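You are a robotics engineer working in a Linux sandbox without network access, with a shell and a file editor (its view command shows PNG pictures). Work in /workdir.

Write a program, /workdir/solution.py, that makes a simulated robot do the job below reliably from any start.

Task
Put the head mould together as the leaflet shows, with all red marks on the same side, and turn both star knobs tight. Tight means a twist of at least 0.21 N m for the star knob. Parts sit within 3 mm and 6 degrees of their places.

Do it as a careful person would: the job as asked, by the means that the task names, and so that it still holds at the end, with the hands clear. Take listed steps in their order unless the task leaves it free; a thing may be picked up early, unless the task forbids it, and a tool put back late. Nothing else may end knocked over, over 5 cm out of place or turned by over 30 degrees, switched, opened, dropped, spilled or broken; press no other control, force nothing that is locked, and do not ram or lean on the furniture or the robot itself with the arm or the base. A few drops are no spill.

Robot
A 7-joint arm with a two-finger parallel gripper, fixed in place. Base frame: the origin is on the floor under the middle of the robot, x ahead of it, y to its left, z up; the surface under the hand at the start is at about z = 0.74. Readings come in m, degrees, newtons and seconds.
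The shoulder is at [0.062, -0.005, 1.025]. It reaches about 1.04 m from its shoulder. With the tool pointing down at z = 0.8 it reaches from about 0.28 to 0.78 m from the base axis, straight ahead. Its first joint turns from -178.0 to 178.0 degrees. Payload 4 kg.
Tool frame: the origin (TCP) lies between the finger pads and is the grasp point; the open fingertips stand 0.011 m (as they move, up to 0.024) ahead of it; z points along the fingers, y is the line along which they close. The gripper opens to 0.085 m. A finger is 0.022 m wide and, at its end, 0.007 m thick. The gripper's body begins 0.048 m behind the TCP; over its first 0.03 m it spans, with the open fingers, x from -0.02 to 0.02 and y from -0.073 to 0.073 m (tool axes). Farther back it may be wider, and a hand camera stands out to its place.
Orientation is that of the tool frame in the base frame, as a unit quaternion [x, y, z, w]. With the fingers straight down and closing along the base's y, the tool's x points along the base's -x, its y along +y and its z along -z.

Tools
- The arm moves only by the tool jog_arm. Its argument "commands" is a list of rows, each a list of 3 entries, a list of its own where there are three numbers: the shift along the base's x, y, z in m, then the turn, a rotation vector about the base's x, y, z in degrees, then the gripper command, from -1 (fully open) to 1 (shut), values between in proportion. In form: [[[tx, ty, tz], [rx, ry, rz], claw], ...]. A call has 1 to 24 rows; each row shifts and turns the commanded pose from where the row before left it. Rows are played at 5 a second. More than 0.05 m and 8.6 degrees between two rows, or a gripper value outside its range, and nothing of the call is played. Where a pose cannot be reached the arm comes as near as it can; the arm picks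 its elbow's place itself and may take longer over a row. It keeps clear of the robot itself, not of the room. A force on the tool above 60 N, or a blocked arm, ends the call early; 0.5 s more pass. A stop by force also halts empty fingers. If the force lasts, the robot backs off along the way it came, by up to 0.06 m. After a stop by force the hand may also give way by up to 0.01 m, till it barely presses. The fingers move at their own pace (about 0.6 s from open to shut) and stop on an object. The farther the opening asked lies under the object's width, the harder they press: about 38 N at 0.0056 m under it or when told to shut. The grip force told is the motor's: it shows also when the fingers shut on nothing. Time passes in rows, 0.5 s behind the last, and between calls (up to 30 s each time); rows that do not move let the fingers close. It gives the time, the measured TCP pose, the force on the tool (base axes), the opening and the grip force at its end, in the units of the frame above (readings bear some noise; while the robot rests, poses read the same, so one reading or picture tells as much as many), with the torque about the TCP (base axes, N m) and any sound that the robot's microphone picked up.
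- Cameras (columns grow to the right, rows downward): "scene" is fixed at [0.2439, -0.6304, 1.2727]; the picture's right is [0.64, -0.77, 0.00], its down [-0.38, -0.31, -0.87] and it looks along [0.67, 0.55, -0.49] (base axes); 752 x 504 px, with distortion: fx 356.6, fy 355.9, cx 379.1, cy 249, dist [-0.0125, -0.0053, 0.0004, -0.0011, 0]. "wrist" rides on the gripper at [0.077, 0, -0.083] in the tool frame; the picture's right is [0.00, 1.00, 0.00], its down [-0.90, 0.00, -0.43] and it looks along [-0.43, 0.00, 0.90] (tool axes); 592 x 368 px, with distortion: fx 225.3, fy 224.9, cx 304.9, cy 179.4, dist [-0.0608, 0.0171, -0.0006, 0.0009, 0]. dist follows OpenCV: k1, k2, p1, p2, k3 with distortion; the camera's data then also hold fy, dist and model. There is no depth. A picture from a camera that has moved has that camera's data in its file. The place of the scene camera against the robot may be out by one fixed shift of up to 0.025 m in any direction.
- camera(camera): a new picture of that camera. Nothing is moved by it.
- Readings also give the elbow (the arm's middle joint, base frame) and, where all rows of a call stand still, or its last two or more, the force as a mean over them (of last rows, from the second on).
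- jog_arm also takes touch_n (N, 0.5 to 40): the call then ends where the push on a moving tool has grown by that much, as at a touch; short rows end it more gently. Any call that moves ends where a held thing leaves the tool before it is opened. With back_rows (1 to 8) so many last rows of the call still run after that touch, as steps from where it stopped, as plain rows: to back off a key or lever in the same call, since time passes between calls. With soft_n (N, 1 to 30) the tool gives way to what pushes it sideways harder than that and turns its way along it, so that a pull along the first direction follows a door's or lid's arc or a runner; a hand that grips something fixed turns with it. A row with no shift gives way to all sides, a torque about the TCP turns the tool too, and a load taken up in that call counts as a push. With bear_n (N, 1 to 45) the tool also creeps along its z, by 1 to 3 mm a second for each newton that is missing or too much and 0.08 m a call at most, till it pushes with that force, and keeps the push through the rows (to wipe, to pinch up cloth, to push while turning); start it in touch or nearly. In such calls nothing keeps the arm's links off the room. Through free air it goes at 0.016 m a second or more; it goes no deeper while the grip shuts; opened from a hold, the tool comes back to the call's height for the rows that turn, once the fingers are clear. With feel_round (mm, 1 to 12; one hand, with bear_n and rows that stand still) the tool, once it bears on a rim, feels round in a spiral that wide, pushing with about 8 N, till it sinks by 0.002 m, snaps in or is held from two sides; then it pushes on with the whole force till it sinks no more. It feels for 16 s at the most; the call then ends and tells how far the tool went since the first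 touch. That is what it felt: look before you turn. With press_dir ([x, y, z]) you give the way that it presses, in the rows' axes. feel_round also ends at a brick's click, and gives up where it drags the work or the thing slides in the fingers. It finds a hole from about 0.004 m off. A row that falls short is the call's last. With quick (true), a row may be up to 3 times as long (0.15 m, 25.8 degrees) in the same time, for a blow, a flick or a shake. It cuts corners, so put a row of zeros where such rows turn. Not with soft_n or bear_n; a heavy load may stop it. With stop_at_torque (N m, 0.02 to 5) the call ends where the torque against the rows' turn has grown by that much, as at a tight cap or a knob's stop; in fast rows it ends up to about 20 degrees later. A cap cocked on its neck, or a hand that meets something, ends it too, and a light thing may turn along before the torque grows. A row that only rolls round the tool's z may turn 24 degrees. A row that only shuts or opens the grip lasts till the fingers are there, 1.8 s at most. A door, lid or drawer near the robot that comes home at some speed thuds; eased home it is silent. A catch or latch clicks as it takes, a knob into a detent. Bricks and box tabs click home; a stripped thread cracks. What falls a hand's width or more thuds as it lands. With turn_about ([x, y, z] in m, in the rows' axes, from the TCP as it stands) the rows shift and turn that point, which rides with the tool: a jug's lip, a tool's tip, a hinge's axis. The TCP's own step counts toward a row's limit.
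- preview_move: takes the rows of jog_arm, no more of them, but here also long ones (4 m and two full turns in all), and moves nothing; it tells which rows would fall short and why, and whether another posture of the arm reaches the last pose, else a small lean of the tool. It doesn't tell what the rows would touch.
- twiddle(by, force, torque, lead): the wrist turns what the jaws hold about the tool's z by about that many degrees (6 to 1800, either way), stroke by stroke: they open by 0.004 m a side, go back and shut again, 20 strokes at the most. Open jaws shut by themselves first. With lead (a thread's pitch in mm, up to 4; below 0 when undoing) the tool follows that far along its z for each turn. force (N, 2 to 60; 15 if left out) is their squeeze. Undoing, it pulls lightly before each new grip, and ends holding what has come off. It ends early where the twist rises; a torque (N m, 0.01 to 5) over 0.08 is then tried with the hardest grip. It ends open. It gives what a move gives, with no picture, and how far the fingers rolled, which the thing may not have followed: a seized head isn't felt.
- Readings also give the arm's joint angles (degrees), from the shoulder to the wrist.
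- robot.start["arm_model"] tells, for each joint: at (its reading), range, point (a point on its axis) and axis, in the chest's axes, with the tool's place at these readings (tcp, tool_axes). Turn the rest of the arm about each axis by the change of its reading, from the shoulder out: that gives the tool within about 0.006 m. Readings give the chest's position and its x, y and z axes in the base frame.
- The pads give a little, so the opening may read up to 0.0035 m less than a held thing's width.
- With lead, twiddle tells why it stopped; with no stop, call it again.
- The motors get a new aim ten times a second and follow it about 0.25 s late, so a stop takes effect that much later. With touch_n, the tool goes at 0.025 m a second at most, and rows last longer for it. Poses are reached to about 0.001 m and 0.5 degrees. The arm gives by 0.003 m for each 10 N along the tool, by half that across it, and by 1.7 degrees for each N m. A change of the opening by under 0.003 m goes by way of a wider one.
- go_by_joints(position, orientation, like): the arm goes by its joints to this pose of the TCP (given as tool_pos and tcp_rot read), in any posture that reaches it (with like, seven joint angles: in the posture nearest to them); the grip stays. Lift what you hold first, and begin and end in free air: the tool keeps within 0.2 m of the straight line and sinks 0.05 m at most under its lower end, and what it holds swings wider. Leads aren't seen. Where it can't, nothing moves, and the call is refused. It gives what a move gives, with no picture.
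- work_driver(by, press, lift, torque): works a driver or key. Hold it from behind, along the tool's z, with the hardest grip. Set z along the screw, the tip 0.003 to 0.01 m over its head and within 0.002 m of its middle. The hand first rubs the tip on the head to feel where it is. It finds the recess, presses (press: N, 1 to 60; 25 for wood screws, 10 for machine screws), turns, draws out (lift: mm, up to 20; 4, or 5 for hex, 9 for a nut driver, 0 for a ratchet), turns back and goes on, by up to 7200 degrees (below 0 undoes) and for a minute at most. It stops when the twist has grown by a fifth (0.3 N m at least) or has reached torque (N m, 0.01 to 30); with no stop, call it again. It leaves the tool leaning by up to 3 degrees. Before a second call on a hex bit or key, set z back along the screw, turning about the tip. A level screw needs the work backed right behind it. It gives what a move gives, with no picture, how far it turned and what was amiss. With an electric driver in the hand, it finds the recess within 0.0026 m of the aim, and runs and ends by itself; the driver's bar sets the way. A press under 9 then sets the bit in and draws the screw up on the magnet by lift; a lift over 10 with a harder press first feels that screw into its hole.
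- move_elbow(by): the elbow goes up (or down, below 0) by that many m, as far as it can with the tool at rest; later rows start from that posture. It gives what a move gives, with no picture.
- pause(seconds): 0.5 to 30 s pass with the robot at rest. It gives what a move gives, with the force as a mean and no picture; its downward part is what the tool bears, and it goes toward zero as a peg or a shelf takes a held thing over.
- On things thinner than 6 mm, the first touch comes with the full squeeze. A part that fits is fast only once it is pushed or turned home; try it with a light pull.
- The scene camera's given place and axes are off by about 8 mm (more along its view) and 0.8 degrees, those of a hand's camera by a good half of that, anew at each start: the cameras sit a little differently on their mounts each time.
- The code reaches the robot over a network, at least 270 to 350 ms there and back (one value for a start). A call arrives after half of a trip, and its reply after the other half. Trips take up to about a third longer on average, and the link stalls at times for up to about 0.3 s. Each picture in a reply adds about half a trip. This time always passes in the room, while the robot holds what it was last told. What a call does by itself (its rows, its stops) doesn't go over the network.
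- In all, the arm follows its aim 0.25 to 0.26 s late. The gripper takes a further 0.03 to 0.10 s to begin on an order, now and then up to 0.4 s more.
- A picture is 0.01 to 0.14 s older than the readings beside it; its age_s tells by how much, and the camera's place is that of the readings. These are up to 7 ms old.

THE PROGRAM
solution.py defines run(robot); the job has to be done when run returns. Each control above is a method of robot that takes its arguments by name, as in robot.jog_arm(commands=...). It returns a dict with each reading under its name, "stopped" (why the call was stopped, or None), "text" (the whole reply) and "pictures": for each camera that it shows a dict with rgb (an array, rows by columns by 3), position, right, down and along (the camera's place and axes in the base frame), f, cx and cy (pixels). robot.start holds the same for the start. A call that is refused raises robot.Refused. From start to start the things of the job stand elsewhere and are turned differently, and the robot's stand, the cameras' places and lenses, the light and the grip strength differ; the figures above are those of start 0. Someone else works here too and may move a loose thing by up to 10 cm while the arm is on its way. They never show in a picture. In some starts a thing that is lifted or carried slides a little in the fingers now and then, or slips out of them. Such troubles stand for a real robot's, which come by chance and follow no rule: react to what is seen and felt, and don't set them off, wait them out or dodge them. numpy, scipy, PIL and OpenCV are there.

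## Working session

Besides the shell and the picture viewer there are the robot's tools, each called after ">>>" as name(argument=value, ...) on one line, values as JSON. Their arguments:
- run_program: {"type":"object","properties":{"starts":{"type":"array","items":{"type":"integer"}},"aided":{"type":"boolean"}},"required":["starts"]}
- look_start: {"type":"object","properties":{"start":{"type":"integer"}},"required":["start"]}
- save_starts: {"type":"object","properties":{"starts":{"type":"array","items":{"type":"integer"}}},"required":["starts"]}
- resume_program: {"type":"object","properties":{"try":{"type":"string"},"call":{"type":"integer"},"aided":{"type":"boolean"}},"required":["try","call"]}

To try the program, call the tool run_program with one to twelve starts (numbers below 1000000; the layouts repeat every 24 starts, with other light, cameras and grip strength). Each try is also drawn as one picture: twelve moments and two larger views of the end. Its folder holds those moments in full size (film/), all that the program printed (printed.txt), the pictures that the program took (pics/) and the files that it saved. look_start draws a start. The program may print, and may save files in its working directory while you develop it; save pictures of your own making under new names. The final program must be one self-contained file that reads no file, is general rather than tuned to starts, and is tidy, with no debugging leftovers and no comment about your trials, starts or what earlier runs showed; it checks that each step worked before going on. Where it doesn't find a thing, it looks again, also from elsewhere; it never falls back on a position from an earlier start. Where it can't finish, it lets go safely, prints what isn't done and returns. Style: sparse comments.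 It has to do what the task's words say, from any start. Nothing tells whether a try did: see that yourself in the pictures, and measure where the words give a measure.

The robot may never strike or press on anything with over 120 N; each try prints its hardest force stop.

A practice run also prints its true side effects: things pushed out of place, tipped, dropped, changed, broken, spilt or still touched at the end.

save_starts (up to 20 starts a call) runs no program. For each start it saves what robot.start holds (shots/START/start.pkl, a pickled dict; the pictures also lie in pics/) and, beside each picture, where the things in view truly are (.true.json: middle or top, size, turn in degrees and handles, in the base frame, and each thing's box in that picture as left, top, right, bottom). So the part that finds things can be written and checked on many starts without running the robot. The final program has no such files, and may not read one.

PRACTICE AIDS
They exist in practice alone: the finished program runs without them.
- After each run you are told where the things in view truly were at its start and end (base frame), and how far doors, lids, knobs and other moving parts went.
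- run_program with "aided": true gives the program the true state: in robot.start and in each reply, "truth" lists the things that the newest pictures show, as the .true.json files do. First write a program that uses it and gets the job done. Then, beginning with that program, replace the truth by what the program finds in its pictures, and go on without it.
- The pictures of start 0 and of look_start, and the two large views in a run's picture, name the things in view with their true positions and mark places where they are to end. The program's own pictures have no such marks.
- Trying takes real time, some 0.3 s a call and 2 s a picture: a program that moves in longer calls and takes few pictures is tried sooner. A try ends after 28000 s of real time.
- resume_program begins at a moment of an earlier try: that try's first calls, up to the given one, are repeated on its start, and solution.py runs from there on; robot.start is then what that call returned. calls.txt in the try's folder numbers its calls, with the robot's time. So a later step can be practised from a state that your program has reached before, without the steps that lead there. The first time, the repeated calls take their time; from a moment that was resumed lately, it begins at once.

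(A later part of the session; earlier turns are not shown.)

```bash
cd /workdir/dev; cat build.py py ed.py dbg.py noknob.py tv.py; cat /tmp/t3.py; cat ../lst.py; ls ../runs ../shots
```

```text
import glob,sys
src='\n\n'.join(open(f).read() for f in sorted(glob.glob('/workdir/dev/src/*.py')))
open('/workdir/dev/sol.py','w').write(src)
if len(sys.argv)>1:
    extra=''.join('\n\n'+open(f'/workdir/dev/{f}').read() for f in sys.argv[1:] if f!='final')
    open('/workdir/solution.py','w').write(src+extra)
#!/bin/bash
cd /workdir/dev; python3 build.py; PYTHONPATH=/workdir/dev:$PYTHONPATH exec python3 "$@"
def ed(f,*pairs):
    p=f'/workdir/dev/{f}'; s=open(p).read()
    for a,b in zip(pairs[::2],pairs[1::2]):
        if isinstance(a,tuple):
            i=s.index(a[0]); j=s.index(a[1],i) if a[1] else len(s); s=s[:i]+b+s[j:]
        else:
            assert a in s,(f,a); s=s.replace(a,b)
    open(p,'w').write(s)
import pickle, time, traceback
np.set_printoptions(precision=1, suppress=True, linewidth=200)
_F = None; _LOG = []; _J = []; _T0 = time.time(); _TAG = []
def _p(*a):
    global _F
    if _F is None: _F = open('dbg.txt', 'w')
    print(f"{_J[0].arm.state['t'] if _J else 0:6.1f} {time.time()-_T0:5.0f} #{len(_LOG)-1}", *a, file=_F, flush=True)
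def _d(t): return t and f"{t.kind.name[:5]} {t.T[:3,3]} y{heading(t.T[:3,0]):.1f} t{tilt(t.T):.1f} s{t.score:.2f} e{t.edges:.2f}"
def _wrap(cls, name, after=None, before=None):
    f = getattr(cls, name)
    def g(self, *a, **k):
        b = before(self, *a, **k) if before else None
        _TAG.append(name)
        try: r = f(self, *a, **k)
        finally: _TAG.pop()
        if after: after(self, r, b, *a, **k)
        return r
    setattr(cls, name, g)
def _state(j):
    e = lambda t: t and (t.kind.name, t.T.copy())
    return dict(mount=j.arm.mount.copy(), base=e(j.base), loose=[e(t) for t in j.loose], seats=[e(s.part) for s in j.seats], held=[e(t) for t in j.in_hand], tags=list(_TAG))
def _look(self):
    r = self.robot.camera(camera='wrist'); p = r['pictures']['wrist']
    _LOG.append((_state(_J[0]), {k: v for k, v in self.state.items() if k not in ('pictures', 'truth')}, p, r.get('truth')))
    return View(p, self.tool, self.gap, self.mount)
Arm.look = _look
def _init(self, *a): Exception.__init__(self, *a); _p('SETBACK', *a)
Setback.__init__ = _init
def _stop(self, r, b, *a, **k):
    s = self.state
    if not r: _p('  stop', _TAG[-1:], (s['stopped'] or 'reach/none')[:60], self.tool[:3, 3], s['contact_force'], 'gap', round(self.gap, 1), s['joint angles'] if not s['stopped'] else '')
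_wrap(Arm, 'jog', _stop); _wrap(Arm, 'swing_to', _stop)
_wrap(Arm, 'settle', lambda s, r, b, T, *a: (norm((T - s.tool)[:2, 3]) > 0.6 or norm(turn_between(s.tool, T)) > 1.2) and _p('  settle', (T - s.tool)[:3, 3], turn_between(s.tool, T)))
_wrap(Job, '__init__', lambda s, r, b, *a: _J.append(s))
_wrap(Job, 'survey', lambda s, r, b, *a: _p('survey', _d(s.base), 'mount', s.arm.mount[:3, 3], *['\n        ' + _d(t) for t in s.loose]))
_wrap(Job, 'track_base', lambda s, r, b, v: (not r or norm((s.base.T - b)[:3, 3]) > 0.5 or abs(turn_between(b, s.base.T)[2]) > 0.4) and _p('  base', r, (s.base.T - b)[:2, 3], round(turn_between(b, s.base.T)[2], 2), round(judge(Thing(BASE, s.base.T), v, s.others(s.base)).edges, 2)), lambda s, v: s.base.T.copy())
_wrap(Job, 'pick', lambda s, r, b, g: _p('  picked gap', round(s.arm.gap, 1), 'hold', g.hold[:3, 3], 'moved', (g.thing.T - b)[:3, 3], s.arm.state['joint angles']),
      lambda s, g: (_p('PICK', _d(g.thing), f'lean {180-tilt(g.tool):.0f} roll {roll_of(g.tool):.0f} open {g.opening-g.width} cost {g.cost:.1f}'), g.thing.T.copy())[1])
_wrap(Job, 'gauge_hold', lambda s, r, b, v: _p('  hold', (inv(s.held.hold) - inv(b))[:3, 3], turn_between(inv(b), inv(s.held.hold)), round(judge(s.in_hand[0], [v], s.assembly).edges, 2)), lambda s, v: s.held.hold.copy())
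_wrap(Job, 'insert', lambda s, r, b, seat, *a: _p('  in', (inv(s.place_of(seat)) @ s.in_hand[0].T)[:3, 3], s.arm.state['joint angles']))
_wrap(Job, 'inspect', lambda s, r, b, seat, t: _p('  SEATED', _d(seat.part), (inv(s.place_of(seat)) @ seat.part.T)[:3, 3]))
_wrap(Job, 'put_down', lambda s, r, b, g: _p('  put down', _d(s.loose[-1])))
_wrap(Job, 'gauge_knob', lambda s, r, b, seat: _p('  knob', seat.offset[0, 3], 'gap', round(seat.thread_left, 2), round(seat.part.T[2,3]-s.level-78, 2), _d(seat.part)))
_wrap(Job, 'turn_knob', lambda s, r, b, seat, by, *a: _p('  turned', round(by), a, r, {k: v for k, v in s.arm.state.items() if k in ('fingers rolled', 'strokes')}, [l for l in s.arm.state['text'].split('\n') if 'sound' in l or 'crack' in l]))
_S = []
_wrap(Arm, 'jog', lambda s, r, b, steps, **k: _S.append((_TAG[-1:], np.sum([x[0] for x in steps], 0), np.sum([x[1] for x in steps], 0), b, s.tool, s.gap)), lambda s, *a, **k: s.tool)
_run = run
def run(robot):
    try: _run(robot)
    except Exception: _p(traceback.format_exc()); print('CRASH')
    finally: _p('END'); pickle.dump(_LOG, open('log.pkl', 'wb')); pickle.dump(_S, open('jogs.pkl', 'wb'))
Job.run_down = Job.tighten = lambda *a: None
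import pickle,time,sys,os
from sol import *
from mont import mont
np.set_printoptions(precision=2,suppress=True,linewidth=170)
def toolof(r): return frame(np.array(r['tool_pos'])*1000,Rotation.from_quat(r['tcp_rot']))
def load(d,mount=None):
    L=pickle.load(open(f'/workdir/runs/{d}/log.pkl','rb')); mount=np.eye(4) if mount is None else mount
    V=[]
    for tag,r,p,t in L:
        v=View(p,toolof(r),r['finger_gap']*1000,mount); v.tag=tag; v.truth=t; V.append(v)
    return V,mount
KN={'mould base':BASE,'core pin':PIN,'lower mould block':LOWER,'upper mould block':UPPER,'clamp plate':PLATE,'sprue bush':BUSH,'star knob':KNOB}
def truth(V):
    seen={}
    for v in V:
        for t in v.truth or []: seen[(t['name'],tuple(t['centre']))]=t
    return [Thing(KN[t['name']],pose((t['centre'][0]*1000,t['centre'][1]*1000,t['foot_top_z'][0]*1000),t['yaw'])) for t in seen.values() if t['name'] in KN]
def draw(v,things,sc=1,crop=None,others=False,mask=True):
    im=v.image[...,::-1].clip(0,255).astype(np.uint8).copy()
    im=(255*(im/255.)**0.75).astype(np.uint8)
    if mask: im[v.clear==0,2]=np.minimum(im[v.clear==0,2],215)+40
    lo=np.zeros(2)
    if crop:
        c=v.project(things[0].centre); lo=np.clip(c-crop,0,np.array(im.shape[1::-1])-2*crop).astype(int); im=im[lo[1]:lo[1]+2*crop,lo[0]:lo[0]+2*crop]
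    im=cv2.resize(im,None,fx=sc,fy=sc,interpolation=cv2.INTER_CUBIC)
    for t in things:
        p=v.outline(t,[o for o in things if o is not t] if others else ())[0]
        for q in (v.project(p)-lo+0.5)*sc-0.5:
            cv2.circle(im,(int(round(q[0])),int(round(q[1]))),1 if sc>2 else 0,(255,0,255),-1)
    return im
def desc(t): return f"{t.kind.name[:11]:11s} {t.T[:3,3]} yaw {heading(t.T[:3,0]):.1f} tilt {tilt(t.T):.1f} s {t.score:.2f}"
KK={k.name:k for k in KN.values()}
_L={}
def log(d):
    if d not in _L: _L.clear(); _L[d]=pickle.load(open(f'/workdir/runs/{d}/log.pkl','rb'))
    return _L[d]
def get(d,i):
    s,r,p,t=log(d)[i]; v=View(p,toolof(r),min(85,max(0,r['finger_gap']*1000)),log(d)[-1][0]['mount']); v.truth=t; v.tags=s['tags']; v.r=r
    mk=lambda e: e and Thing(KK[e[0]],e[1])
    v.base=mk(s['base']); v.loose=[mk(e) for e in s['loose']]; v.seats=[mk(e) for e in s['seats']]; v.held=[mk(e) for e in s['held']]
    return v
def nearest(v,things,kind=None): return min([t for t in things if t and (kind is None or t.kind is kind)],key=lambda t:norm(t.centre[:2]-v.tool[:2,3]))
def parts(t,v,others=()):
    p,tg,sp,c=v.outline(t,others); return f"s {judge(t,[v],others).score:.2f} edge {v.agreement(p[None],tg[None])[0].mean():.2f} col {[(int(k),round(float(v.colour_at(sp[c==k],c[c==k])[0].mean()),2),int((c==k).sum())) for k in np.unique(c)]}"
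from tv import *
class R: start=pickle.load(open('/workdir/shots/0/start.pkl','rb'))
for s in map(int,sys.argv[1:]):
    m,T=pickle.load(open(f'/tmp/cal{s}.pkl','rb')); V,mount=load(f'012_start{s}',m); tr=truth(V)
    j=Job(R); j.base=Thing(BASE,T); j.bench=B=Bench(V,j.base); t0=time.time()
    j.loose=B.find([x.kind for x in j.seats],[j.base],range(1)); B.map_clutter([j.base]+j.loose); print('==',s,len(j.loose),round(time.time()-t0,1))
    cv2.imwrite(f'/tmp/ob{s}.png',np.uint8(np.sqrt(j.obstacles().grown[0]/280)*255))
    for seat in j.seats:
        t0=time.time(); plans=[j.plan(t,seat) for t in j.loose if t.kind is seat.kind]
        g,spin,stop=min(filter(None, plans), key=lambda plan: (plan[1] is None, plan[0].cost))
        goal=j.place_of(seat)@spin if stop is None else stop; ob=j.obstacles(g.thing)
        print(f"{seat.kind.name[:5]} {g.thing.centre.round()} lean {180-tilt(g.tool):.0f} roll {roll_of(g.tool):.0f}->{roll_of(goal@g.hold):.0f} open {g.opening-g.width:.0f} hold {g.hold[:3,3].round()} cost {g.cost:.1f} crowd {ob.crowding(apply(goal@g.hold,hand_points(g.width+RELEASE))):.1f}",'' if stop is None else f'VIA {stop[:3,3].round()}',f'{time.time()-t0:.1f}s')
        j.loose.remove(g.thing); seat.part=Thing(seat.kind,j.place_of(seat))
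import json,pickle,sys
def things(s):
    seen={}
    for c in ['scene','wrist']:
        for t in json.load(open(f'shots/{s}/pics/000_{c}.true.json'))['things']:
            seen[(t['name'],tuple(t['centre']))]=t
    return [seen[k] for k in sorted(seen)]
if __name__=='__main__':
  sizes=set()
  for s in list(range(26))+[48,49]:
    d=pickle.load(open(f'shots/{s}/start.pkl','rb'))
    p=d['pictures']
    print('==',s,d['tool_pos'],d['tcp_rot'],d['chest position'],p['wrist']['f'],p['wrist']['rgb'].shape)
    ab={'mould base':'B','core pin':'p','lower mould block':'L','upper mould block':'U','clamp plate':'C','sprue bush':'s','star knob':'k','block tray':'T'}
    print('  ',' '.join(f"{ab.get(t['name'],t['name'])}({t['centre'][0]*100:.0f},{t['centre'][1]*100:.0f},{t['yaw']:.0f}{',TILT%s'%t['tilt'] if t['tilt'] else ''})" for t in things(s)))
    for t in things(s): sizes.add((t['name'],tuple(t['size']),tuple(t['foot_top_z'])))
  for x in sorted(sizes):print(x)
../runs:
003_start22
004_start22
005_start8
006_start8
007_start8
008_start8
009_start8
010_start8
011_start8
012_start10
012_start11
012_start12
012_start19
012_start2
012_start3
012_start5
012_start7
013_start10
013_start19
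013_start3
013_start5
014_start0
014_start1
014_start11
014_start12
014_start13
014_start14
014_start2
014_start4
014_start6
014_start7
014_start8
014_start9

../shots:
0
1
10
11
12
13
14
15
16
17
18
19
2
20
21
22
23
24
25
3
4
48
49
5
6
7
8
9
```

```bash
cd /workdir; ls start0/pics; ls runs/014_start0 runs/014_start0/pics | head -60; cat runs/014_start0/dbg.txt | tail -30; free -m
```

```text
000_scene.json
000_scene.png
000_wrist.json
000_wrist.png
runs/014_start0:
dbg.txt
pics
printed.txt
solution.py

runs/014_start0/pics:
000_scene.json
000_scene.png
000_wrist.json
000_wrist.png
004_wrist.json
004_wrist.png
008_wrist.json
008_wrist.png
012_wrist.json
012_wrist.png
016_wrist.json
016_wrist.png
020_wrist.json
020_wrist.png
024_wrist.json
024_wrist.png
027_wrist.json
027_wrist.png
031_wrist.json
031_wrist.png
035_wrist.json
035_wrist.png
039_wrist.json
039_wrist.png
042_wrist.json
042_wrist.png
046_wrist.json
046_wrist.png
049_wrist.json
049_wrist.png
053_wrist.json
053_wrist.png
058_wrist.json
058_wrist.png
061_wrist.json
061_wrist.png
072_wrist.json
072_wrist.png
077_wrist.json
077_wrist.png
092_wrist.json
092_wrist.png
098_wrist.json
098_wrist.png
100_wrist.json
100_wrist.png
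113_wrist.json
113_wrist.png
117_wrist.json
117_wrist.png
125_wrist.json
125_wrist.png
131_wrist.json
 337.1   758 #37   in [-0.1 -0.2  0.6] [8.0, 47.0, 14.0, 80.7, -12.8, 53.7, -86.5]
 341.4   764 #38   SEATED upper [617.9   5.3 783.9] y84.5 t0.0 s0.69 e0.70 [-0.2 -0.2 -0. ]
 341.4   764 #38 PICK upper [805.1 195.6 740. ] y19.3 t0.0 s0.64 e0.64 lean 16 roll -175 open 18 cost 4.3
 371.0   792 #40   picked gap 46.0 hold [-2.3 -0.  26.5] moved [ 0.3 -0.5  0. ] [28.3, 72.9, 48.1, 44.7, -54.4, 61.5, -154.1]
 377.6   803 #41   hold [-0.2  0.  -0.3] [0.  0.2 0. ] 0.78
 383.6   814 #42   hold [-0.3 -0.  -0.5] [-0.   0.1  0. ] 0.7
 383.6   814 #42   base True [0.2 0.7] 0.05 0.84
 393.3   826 #42   stop ['jog'] stopped in row 6: the force on the tool changed by as much a [624.6  69.3 810.7] [0.3, -0.9, -0.1] gap 46.0 
 393.3   826 #42   in [-0.2 -0.1  1.1] [15.1, 50.8, 31.5, 82.0, -47.3, 62.1, -62.5]
 397.7   834 #43   SEATED upper [625.1  72.1 783.9] y84.3 t0.0 s0.85 e0.85 [ 0.1 -0.4  0. ]
 397.7   834 #43 SETBACK no clamp plate was found that the hand can take
 438.6   879 #51   base True [-0.1 -0.6] -0.05 0.64
 438.6   881 #51 survey mould [621.1  38.3 739.9] y84.4 t0.0 s0.73 e0.74 mount [ 1.5  1.7 -7.4] 
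        clamp [780.   29.3 739.8] y90.3 t0.0 s0.83 e0.84 
        star  [497.   33.9 740. ] y38.9 t0.0 s0.54 e0.59 
        sprue [ 531.3 -114.5  739.7] y-1.5 t0.0 s0.58 e0.62 
        star  [528.6 119.6 740. ] y6.3 t0.0 s0.47 e0.54
 438.6   881 #51 SETBACK no clamp plate was found that the hand can take
 481.9   933 #60 survey mould [621.1  38.2 739.9] y84.5 t0.0 s0.73 e0.74 mount [ 1.5  1.7 -7.4] 
        clamp [780.1  29.4 739.9] y90.3 t0.0 s0.80 e0.80 
        star  [497.1  33.7 739.9] y39.0 t0.0 s0.52 e0.56 
        sprue [ 531.3 -114.7  739.6] y-2.1 t0.0 s0.59 e0.64 
        star  [528.5 119.8 740. ] y8.5 t0.0 s0.52 e0.58
 481.9   933 #60 SETBACK no clamp plate was found that the hand can take
 526.8   988 #69 survey mould [621.   38.5 739.9] y84.4 t0.0 s0.73 e0.74 mount [ 1.5  1.7 -7.4] 
        clamp [779.9  29.4 739.8] y90.2 t0.0 s0.79 e0.79 
        star  [497.  34. 740.] y38.3 t0.0 s0.54 e0.58 
        sprue [ 531.4 -114.3  739.6] y-2.6 t0.0 s0.52 e0.59 
        star  [528.6 120.  740.1] y7.5 t0.0 s0.45 e0.54
 526.8   988 #69 SETBACK no clamp plate was found that the hand can take
               total        used        free      shared  buff/cache   available
Mem:            3984         318        3365          13         526        3666
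Swap:              0           0           0
```

```bash
cd /workdir; python3 lst.py | grep -v "^(" | grep -v "^==" | head -24 | cat -n; python3 lst.py | grep "^("; cat runs/014_start11/dbg.txt | tail -12;  cat runs/014_start8/dbg.txt | grep -n "SETBACK\|stop\|PICK" | head -50
```

```text
     1	   T(62,28,-87) C(78,3,-90) p(67,-27,-140) p(67,-20,71) L(58,32,-95) L(58,24,-79) B(62,4,84) s(53,-12,-88) k(50,3,-21) k(53,12,128) U(67,24,151) U(80,20,19)
     2	   T(62,30,-90) C(68,5,-93) p(45,-35,-131) p(75,-5,-74) L(58,26,-82) L(58,35,-98) B(46,9,-96) s(79,-7,-179) k(57,1,-11) k(74,-22,132) U(44,23,48) U(76,20,-21)
     3	   T(62,20,-90) C(69,-4,-87) p(43,-23,-15) p(62,-6,-49) drilled block(75,-21,-90) L(58,16,-82) L(58,25,-98) B(53,3,-180) pin tray(52,-23,-94) s(72,-32,-43) k(46,-7,63) k(77,9,-77) U(38,12,94) U(77,17,-172)
     4	   C(69,-7,-102) p(62,-2,14) p(66,-40,100) L(57,22,-92) L(58,30,-108) B(52,-7,100) pin tray(61,-30,-90) s(76,-38,-105) k(35,-17,-77) k(56,-31,-54) U(50,8,-155) U(56,40,20)
     5	   T(58,22,-78) C(66,-2,-73) p(47,-42,157) p(59,-7,-124) L(53,26,-86) L(55,17,-70) B(44,0,162) s(45,-16,-61) k(60,-23,-172) k(76,-30,-178) U(76,-14,98) U(76,15,48)
     6	   T(49,25,-90) C(70,2,-110) p(69,-34,149) p(81,-27,50) L(45,21,-82) L(45,29,-98) B(51,1,-103) s(63,-13,69) k(47,-15,42) k(76,-11,1) U(54,24,-29) U(70,20,108)
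     7	   T(57,34,-80) C(73,11,-99) p(74,-3,93) p(84,3,115) L(52,38,-88) L(54,30,-72) B(54,8,-142) s(67,-2,21) k(45,-4,-138) k(56,-4,40) U(63,33,-81) U(82,18,-109)
     8	   C(67,-2,-83) p(49,-29,-91) p(74,-11,170) L(44,24,-65) L(49,17,-49) B(46,-4,163) pin tray(61,-30,-90) s(59,-6,-18) k(56,-15,85) k(63,-48,98) U(47,38,-39) U(76,2,24)
     9	   T(62,30,-90) C(66,4,-85) p(57,-7,-75) p(63,15,85) L(40,16,-1) L(58,35,-98) B(49,5,-159) pin tray(61,-20,-90) s(78,4,180) k(64,-34,94) k(80,-23,-164) U(35,26,155) U(77,25,56)
    10	   C(69,2,-96) p(61,-8,-16) p(77,1,-120) drilled block(75,-11,-90) L(46,19,-102) L(58,30,-82) B(54,5,162) pin tray(55,-23,-75) s(46,-8,-75) k(48,-19,112) k(50,-28,-154) U(59,39,-34) U(75,18,-61)
    11	   T(62,26,-90) C(67,2,-85) p(54,-8,-60) p(73,-6,66) L(58,21,-82) L(58,30,-98) B(51,6,16) s(73,1,8) k(69,-12,5) k(78,-30,143) U(41,17,96) U(76,30,178)
    12	   C(42,-61,-135) p(12,-55,93) p(30,-82,-139) L(57,-41,-136) L(64,-36,-152) B(38,-51,49) s(26,-57,147) k(5,-60,-169) k(38,-37,-17) U(39,-26,-83) U(52,-63,143)
    13	   C(66,-1,-92) p(54,-30,138) p(90,-25,-135) L(63,21,-82) L(63,30,-98) B(43,8,68) s(50,-20,5) k(56,-7,-163) k(77,-30,64) U(49,24,27) U(79,5,124)
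    14	   C(72,5,-91) p(51,-12,-125) p(59,-23,37) L(60,33,-96) L(60,25,-80) B(62,6,-94) s(78,9,-33) k(48,12,-67) k(64,-7,-172) U(62,46,-149) U(70,26,-52)
    15	   T(62,30,-87) C(68,7,-93) p(49,7,-12) p(62,-8,60) L(59,30,79) L(75,3,163) B(58,7,-88) s(74,-17,-76) k(56,-33,142) k(58,-19,79) U(68,34,93) U(77,24,-93)
    16	   T(70,33,-74) C(68,2,-74) p(71,-13,28) p(83,-22,34) L(66,36,-82) L(68,28,-66) B(54,2,103) s(70,-19,70) k(52,-20,58) k(79,11,-160) U(50,16,19) U(59,26,-154)
    17	   T(65,31,-87) C(69,5,-90) p(62,-21,29) p(77,0,-90) L(61,35,-95) L(62,26,-79) B(58,6,-88) s(50,4,151) k(49,-9,136) k(68,-24,8) U(47,25,100) U(70,30,140)
    18	   T(65,30,-85) C(63,6,-112) p(63,-22,27) p(74,-20,171) L(61,34,-93) L(62,26,-77) B(46,4,-55) s(75,16,66) k(44,-23,-177) k(71,-35,9) U(53,20,83) U(69,35,-79)
    19	   T(58,33,-113) C(73,4,-101) p(57,1,141) p(63,-7,70) L(53,30,-105) L(56,38,-121) B(52,10,179) s(66,10,-95) k(38,-17,33) k(43,-2,-127) U(61,30,-93) U(77,26,72)
    20	   T(70,30,-92) C(76,6,-91) p(43,-15,145) p(55,-21,52) L(66,25,-84) L(66,34,-100) B(64,1,-98) s(80,-21,-90) k(45,-1,157) k(83,-38,-105) U(40,8,44) U(51,11,132)
    21	   C(74,0,-93) p(48,-22,-56) p(61,-28,141) drilled block(80,-16,-90) L(67,30,-90) L(68,21,-74) B(59,-3,-5) pin tray(66,-25,-90) s(65,-12,-162) k(42,-26,141) k(60,-43,70) U(45,8,119) U(81,2,176)
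    22	   C(70,11,-86) p(53,-3,110) p(72,-1,-104) L(48,36,-87) L(49,28,-71) B(45,8,-168) pin tray(54,-23,-98) s(64,8,-33) k(51,-25,-161) k(73,-21,24) U(57,36,171) U(67,32,64)
    23	   C(72,5,-66) p(57,-20,3) p(68,-17,6) drilled block(75,-11,-90) leaflet(90,6,-90) L(57,32,-84) L(58,40,-100) B(53,11,-164) pin tray(61,-20,-90) s(50,-3,42) k(46,-21,-152) k(80,-18,86) U(65,31,-98) U(75,33,104)
    24	   C(68,6,-103) p(73,-24,91) p(76,-16,27) drilled block(75,-11,-90) L(34,23,84) L(60,29,-91) B(54,5,-63) pin tray(61,-20,-90) s(70,-7,-45) k(49,-12,-27) k(55,-15,77) U(70,30,-13) U(77,5,-53)
('block tray', (0.21, 0.2, 0.016), (0.74, 0.756))
('clamp plate', (0.176, 0.048, 0.01), (0.74, 0.75))
('core pin', (0.016, 0.016, 0.033), (0.74, 0.773))
('core pin', (0.016, 0.016, 0.033), (0.744, 0.777))
('drilled block', (0.038, 0.038, 0.02), (0.74, 0.76))
('leaflet', (0.42, 0.193, 0.265), (0.74, 1.005))
('lower mould block', (0.052, 0.046, 0.032), (0.74, 0.772))
('lower mould block', (0.052, 0.046, 0.032), (0.744, 0.776))
('mould base', (0.18, 0.084, 0.091), (0.74, 0.831))
('pin tray', (0.2, 0.18, 0.016), (0.74, 0.756))
('sprue bush', (0.02, 0.02, 0.047), (0.74, 0.787))
('star knob', (0.032, 0.028, 0.02), (0.74, 0.759))
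('star knob', (0.032, 0.028, 0.02), (0.74, 0.76))
('star knob', (0.032, 0.028, 0.02), (0.744, 0.763))
('upper mould block', (0.052, 0.046, 0.024), (0.74, 0.764))
('upper mould block', (0.052, 0.046, 0.024), (0.744, 0.768))
 391.9   823 #42   SEATED upper [ 360.9 -534.7  784.1] y48.4 t0.0 s0.83 e0.84 [ 0.  -0.1  0. ]
 391.9   824 #42 PICK upper [ 515.6 -626.4  740.3] y142.7 t0.0 s0.66 e0.66 lean 16 roll 19 open 18 cost 2.6
 421.2   851 #44   picked gap 45.9 hold [ 2.8  0.  26.7] moved [-0.3  0.2 -0.2] [-56.8, 69.9, -2.3, 39.7, -3.5, 55.4, 20.5]
 428.0   865 #45   hold [0.2 0.1 0.4] [0. 0. 0.] 0.69
 434.6   875 #46   hold [ 0.1  0.  -0.8] [ 0. -0. -0.] 0.69
 447.3   895 #46   stop ['jog'] stopped in row 6: the force on the tool changed by as much a [ 407.5 -482.2  810.8] [0.2, 0.1, 0.0] gap 45.9 
 447.3   895 #46   in [0.3 0.  0.4] [-29.6, 53.5, 32.7, 75.9, -12.6, 53.4, -74.3]
 451.4   904 #47   SEATED upper [ 405.3 -484.6  784.1] y48.5 t0.0 s0.83 e0.83 [ 0.2 -0.1 -0. ]
 451.4   904 #47 PICK clamp [ 425.1 -606.7  740.2] y45.5 t0.0 s0.88 e0.88 lean 0 roll -76 open 11 cost 2.9
 476.7   931 #49   picked gap 48.0 hold [-0.2 -0.  21.8] moved [0.1 0.4 0.1] [-58.8, 73.1, 1.1, 30.8, -1.1, 76.1, -75.5]
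 480.0   936 #49   stop ['jog'] stopped in row 8: the held thing left the tool; the commande [ 411.1 -576.5  864.5] [-0.5, 0.0, 1.5] gap 0.0 
 480.0   936 #49 SETBACK the clamp plate slipped out of the fingers
12:  79.7   128 #13 PICK core  [575.2 -70.7 739.8] y0.0 t0.0 s0.64 e0.65 lean 0 roll -67 open 18 cost 0.0
16: 142.1   192 #17   stop ['jog'] stopped in row 7: the force on the tool changed by as much a [521.2  59.9 790.6] [0.5, 0.6, 0.8] gap 8.8 
19: 145.7   199 #18 PICK core  [631.5 153.2 739.6] y-0.1 t0.0 s0.65 e0.65 lean 0 roll -15 open 18 cost 0.0
24: 188.2   244 #22   stop ['jog'] stopped in row 6: the force on the tool changed by as much a [458.8  36.  790.8] [-0.6, 1.3, -0.1] gap 8.7 
27: 191.9   249 #23 PICK lower [580.6 346.3 743.7] y-97.9 t0.0 s0.66 e0.67 lean 0 roll 48 open 18 cost 0.0
31: 230.3   291 #27   stop ['jog'] stopped in row 12: the force on the tool changed by as much  [521.2  59.5 794.1] [-0.3, 0.3, 0.1] gap 45.6 
34: 234.0   296 #28 PICK lower [399.3 163.6 739.7] y-0.6 t0.0 s0.69 e0.69 lean 0 roll 154 open 18 cost 0.9
36: 259.8   320 #30   stop ['jog'] stopped in row 10: the held thing left the tool; the command [415.3 130.5 812.2] [-0.1, 0.2, 0.3] gap 0.0 
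37: 259.8   320 #30 SETBACK the lower block slipped out of the fingers
47: 344.9   764 #43 PICK lower [405.6 154.  739.8] y-10.1 t0.0 s0.74 e0.74 lean 0 roll 146 open 18 cost 0.6
51: 410.4   836 #47   stop ['jog'] stopped in row 12: the force on the tool changed by as much  [459.3  36.1 795.2] [0.2, 1.0, 0.2] gap 46.0 
54: 414.6   842 #48 PICK upper [354.  256.  739.5] y154.6 t0.0 s0.72 e0.73 lean 0 roll -66 open 18 cost 0.0
58: 468.4   914 #52   stop ['jog'] stopped in row 6: the force on the tool changed by as much a [521.8  59.2 807.6] [-1.7, 0.2, 0.3] gap 45.9 
61: 472.6   921 #53 PICK upper [766.5 253.6 739.5] y56.4 t0.0 s0.70 e0.71 lean 16 roll -139 open 11 cost 3.7
67: 530.1  1004 #57   stop ['jog'] stopped in row 6: the force on the tool changed by as much a [461.4  36.7 809.6] [0.1, -0.4, 0.3] gap 46.0 
71: 536.5  1017 #58 PICK clamp [665.2  37.5 739.8] y94.8 t0.0 s0.88 e0.88 lean 0 roll -89 open 18 cost 0.0
75: 641.5  1503 #62   stop ['jog'] stopped in row 12: the force on the tool changed by as much  [490.4  48.1 829.9] [0.6, 0.9, -1.9] gap 48.2 
78: 645.6  1511 #63 PICK sprue [779.7  42.7 739.7] y-1.2 t0.0 s0.59 e0.66 lean 16 roll 45 open 18 cost 1.7
80: 671.5  1534 #65   stop ['jog'] stopped in row 12: the held thing left the tool; the command [643.3  43.6 854. ] [0.2, -0.4, 1.3] gap 0.0 
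81: 671.5  1534 #65 SETBACK the sprue bush slipped out of the fingers
86: 752.3  1621 #78 SETBACK no sprue bush was found that the hand can take
91: 839.0  1708 #91 SETBACK no sprue bush was found that the hand can take
96: 919.4  1797 #104 SETBACK no sprue bush was found that the hand can take
101:1000.2  1871 #117 SETBACK no sprue bush was found that the hand can take
106:1080.1  1949 #130 SETBACK no sprue bush was found that the hand can take
111:1160.0  2031 #143 SETBACK no sprue bush was found that the hand can take
116:1240.8  2112 #156 SETBACK no sprue bush was found that the hand can take
121:1320.2  2201 #169 SETBACK no sprue bush was found that the hand can take
126:1399.5  2299 #182 SETBACK no sprue bush was found that the hand can take
127:1399.5  2299 #182 SETBACK the sprue bush could not be fitted
```

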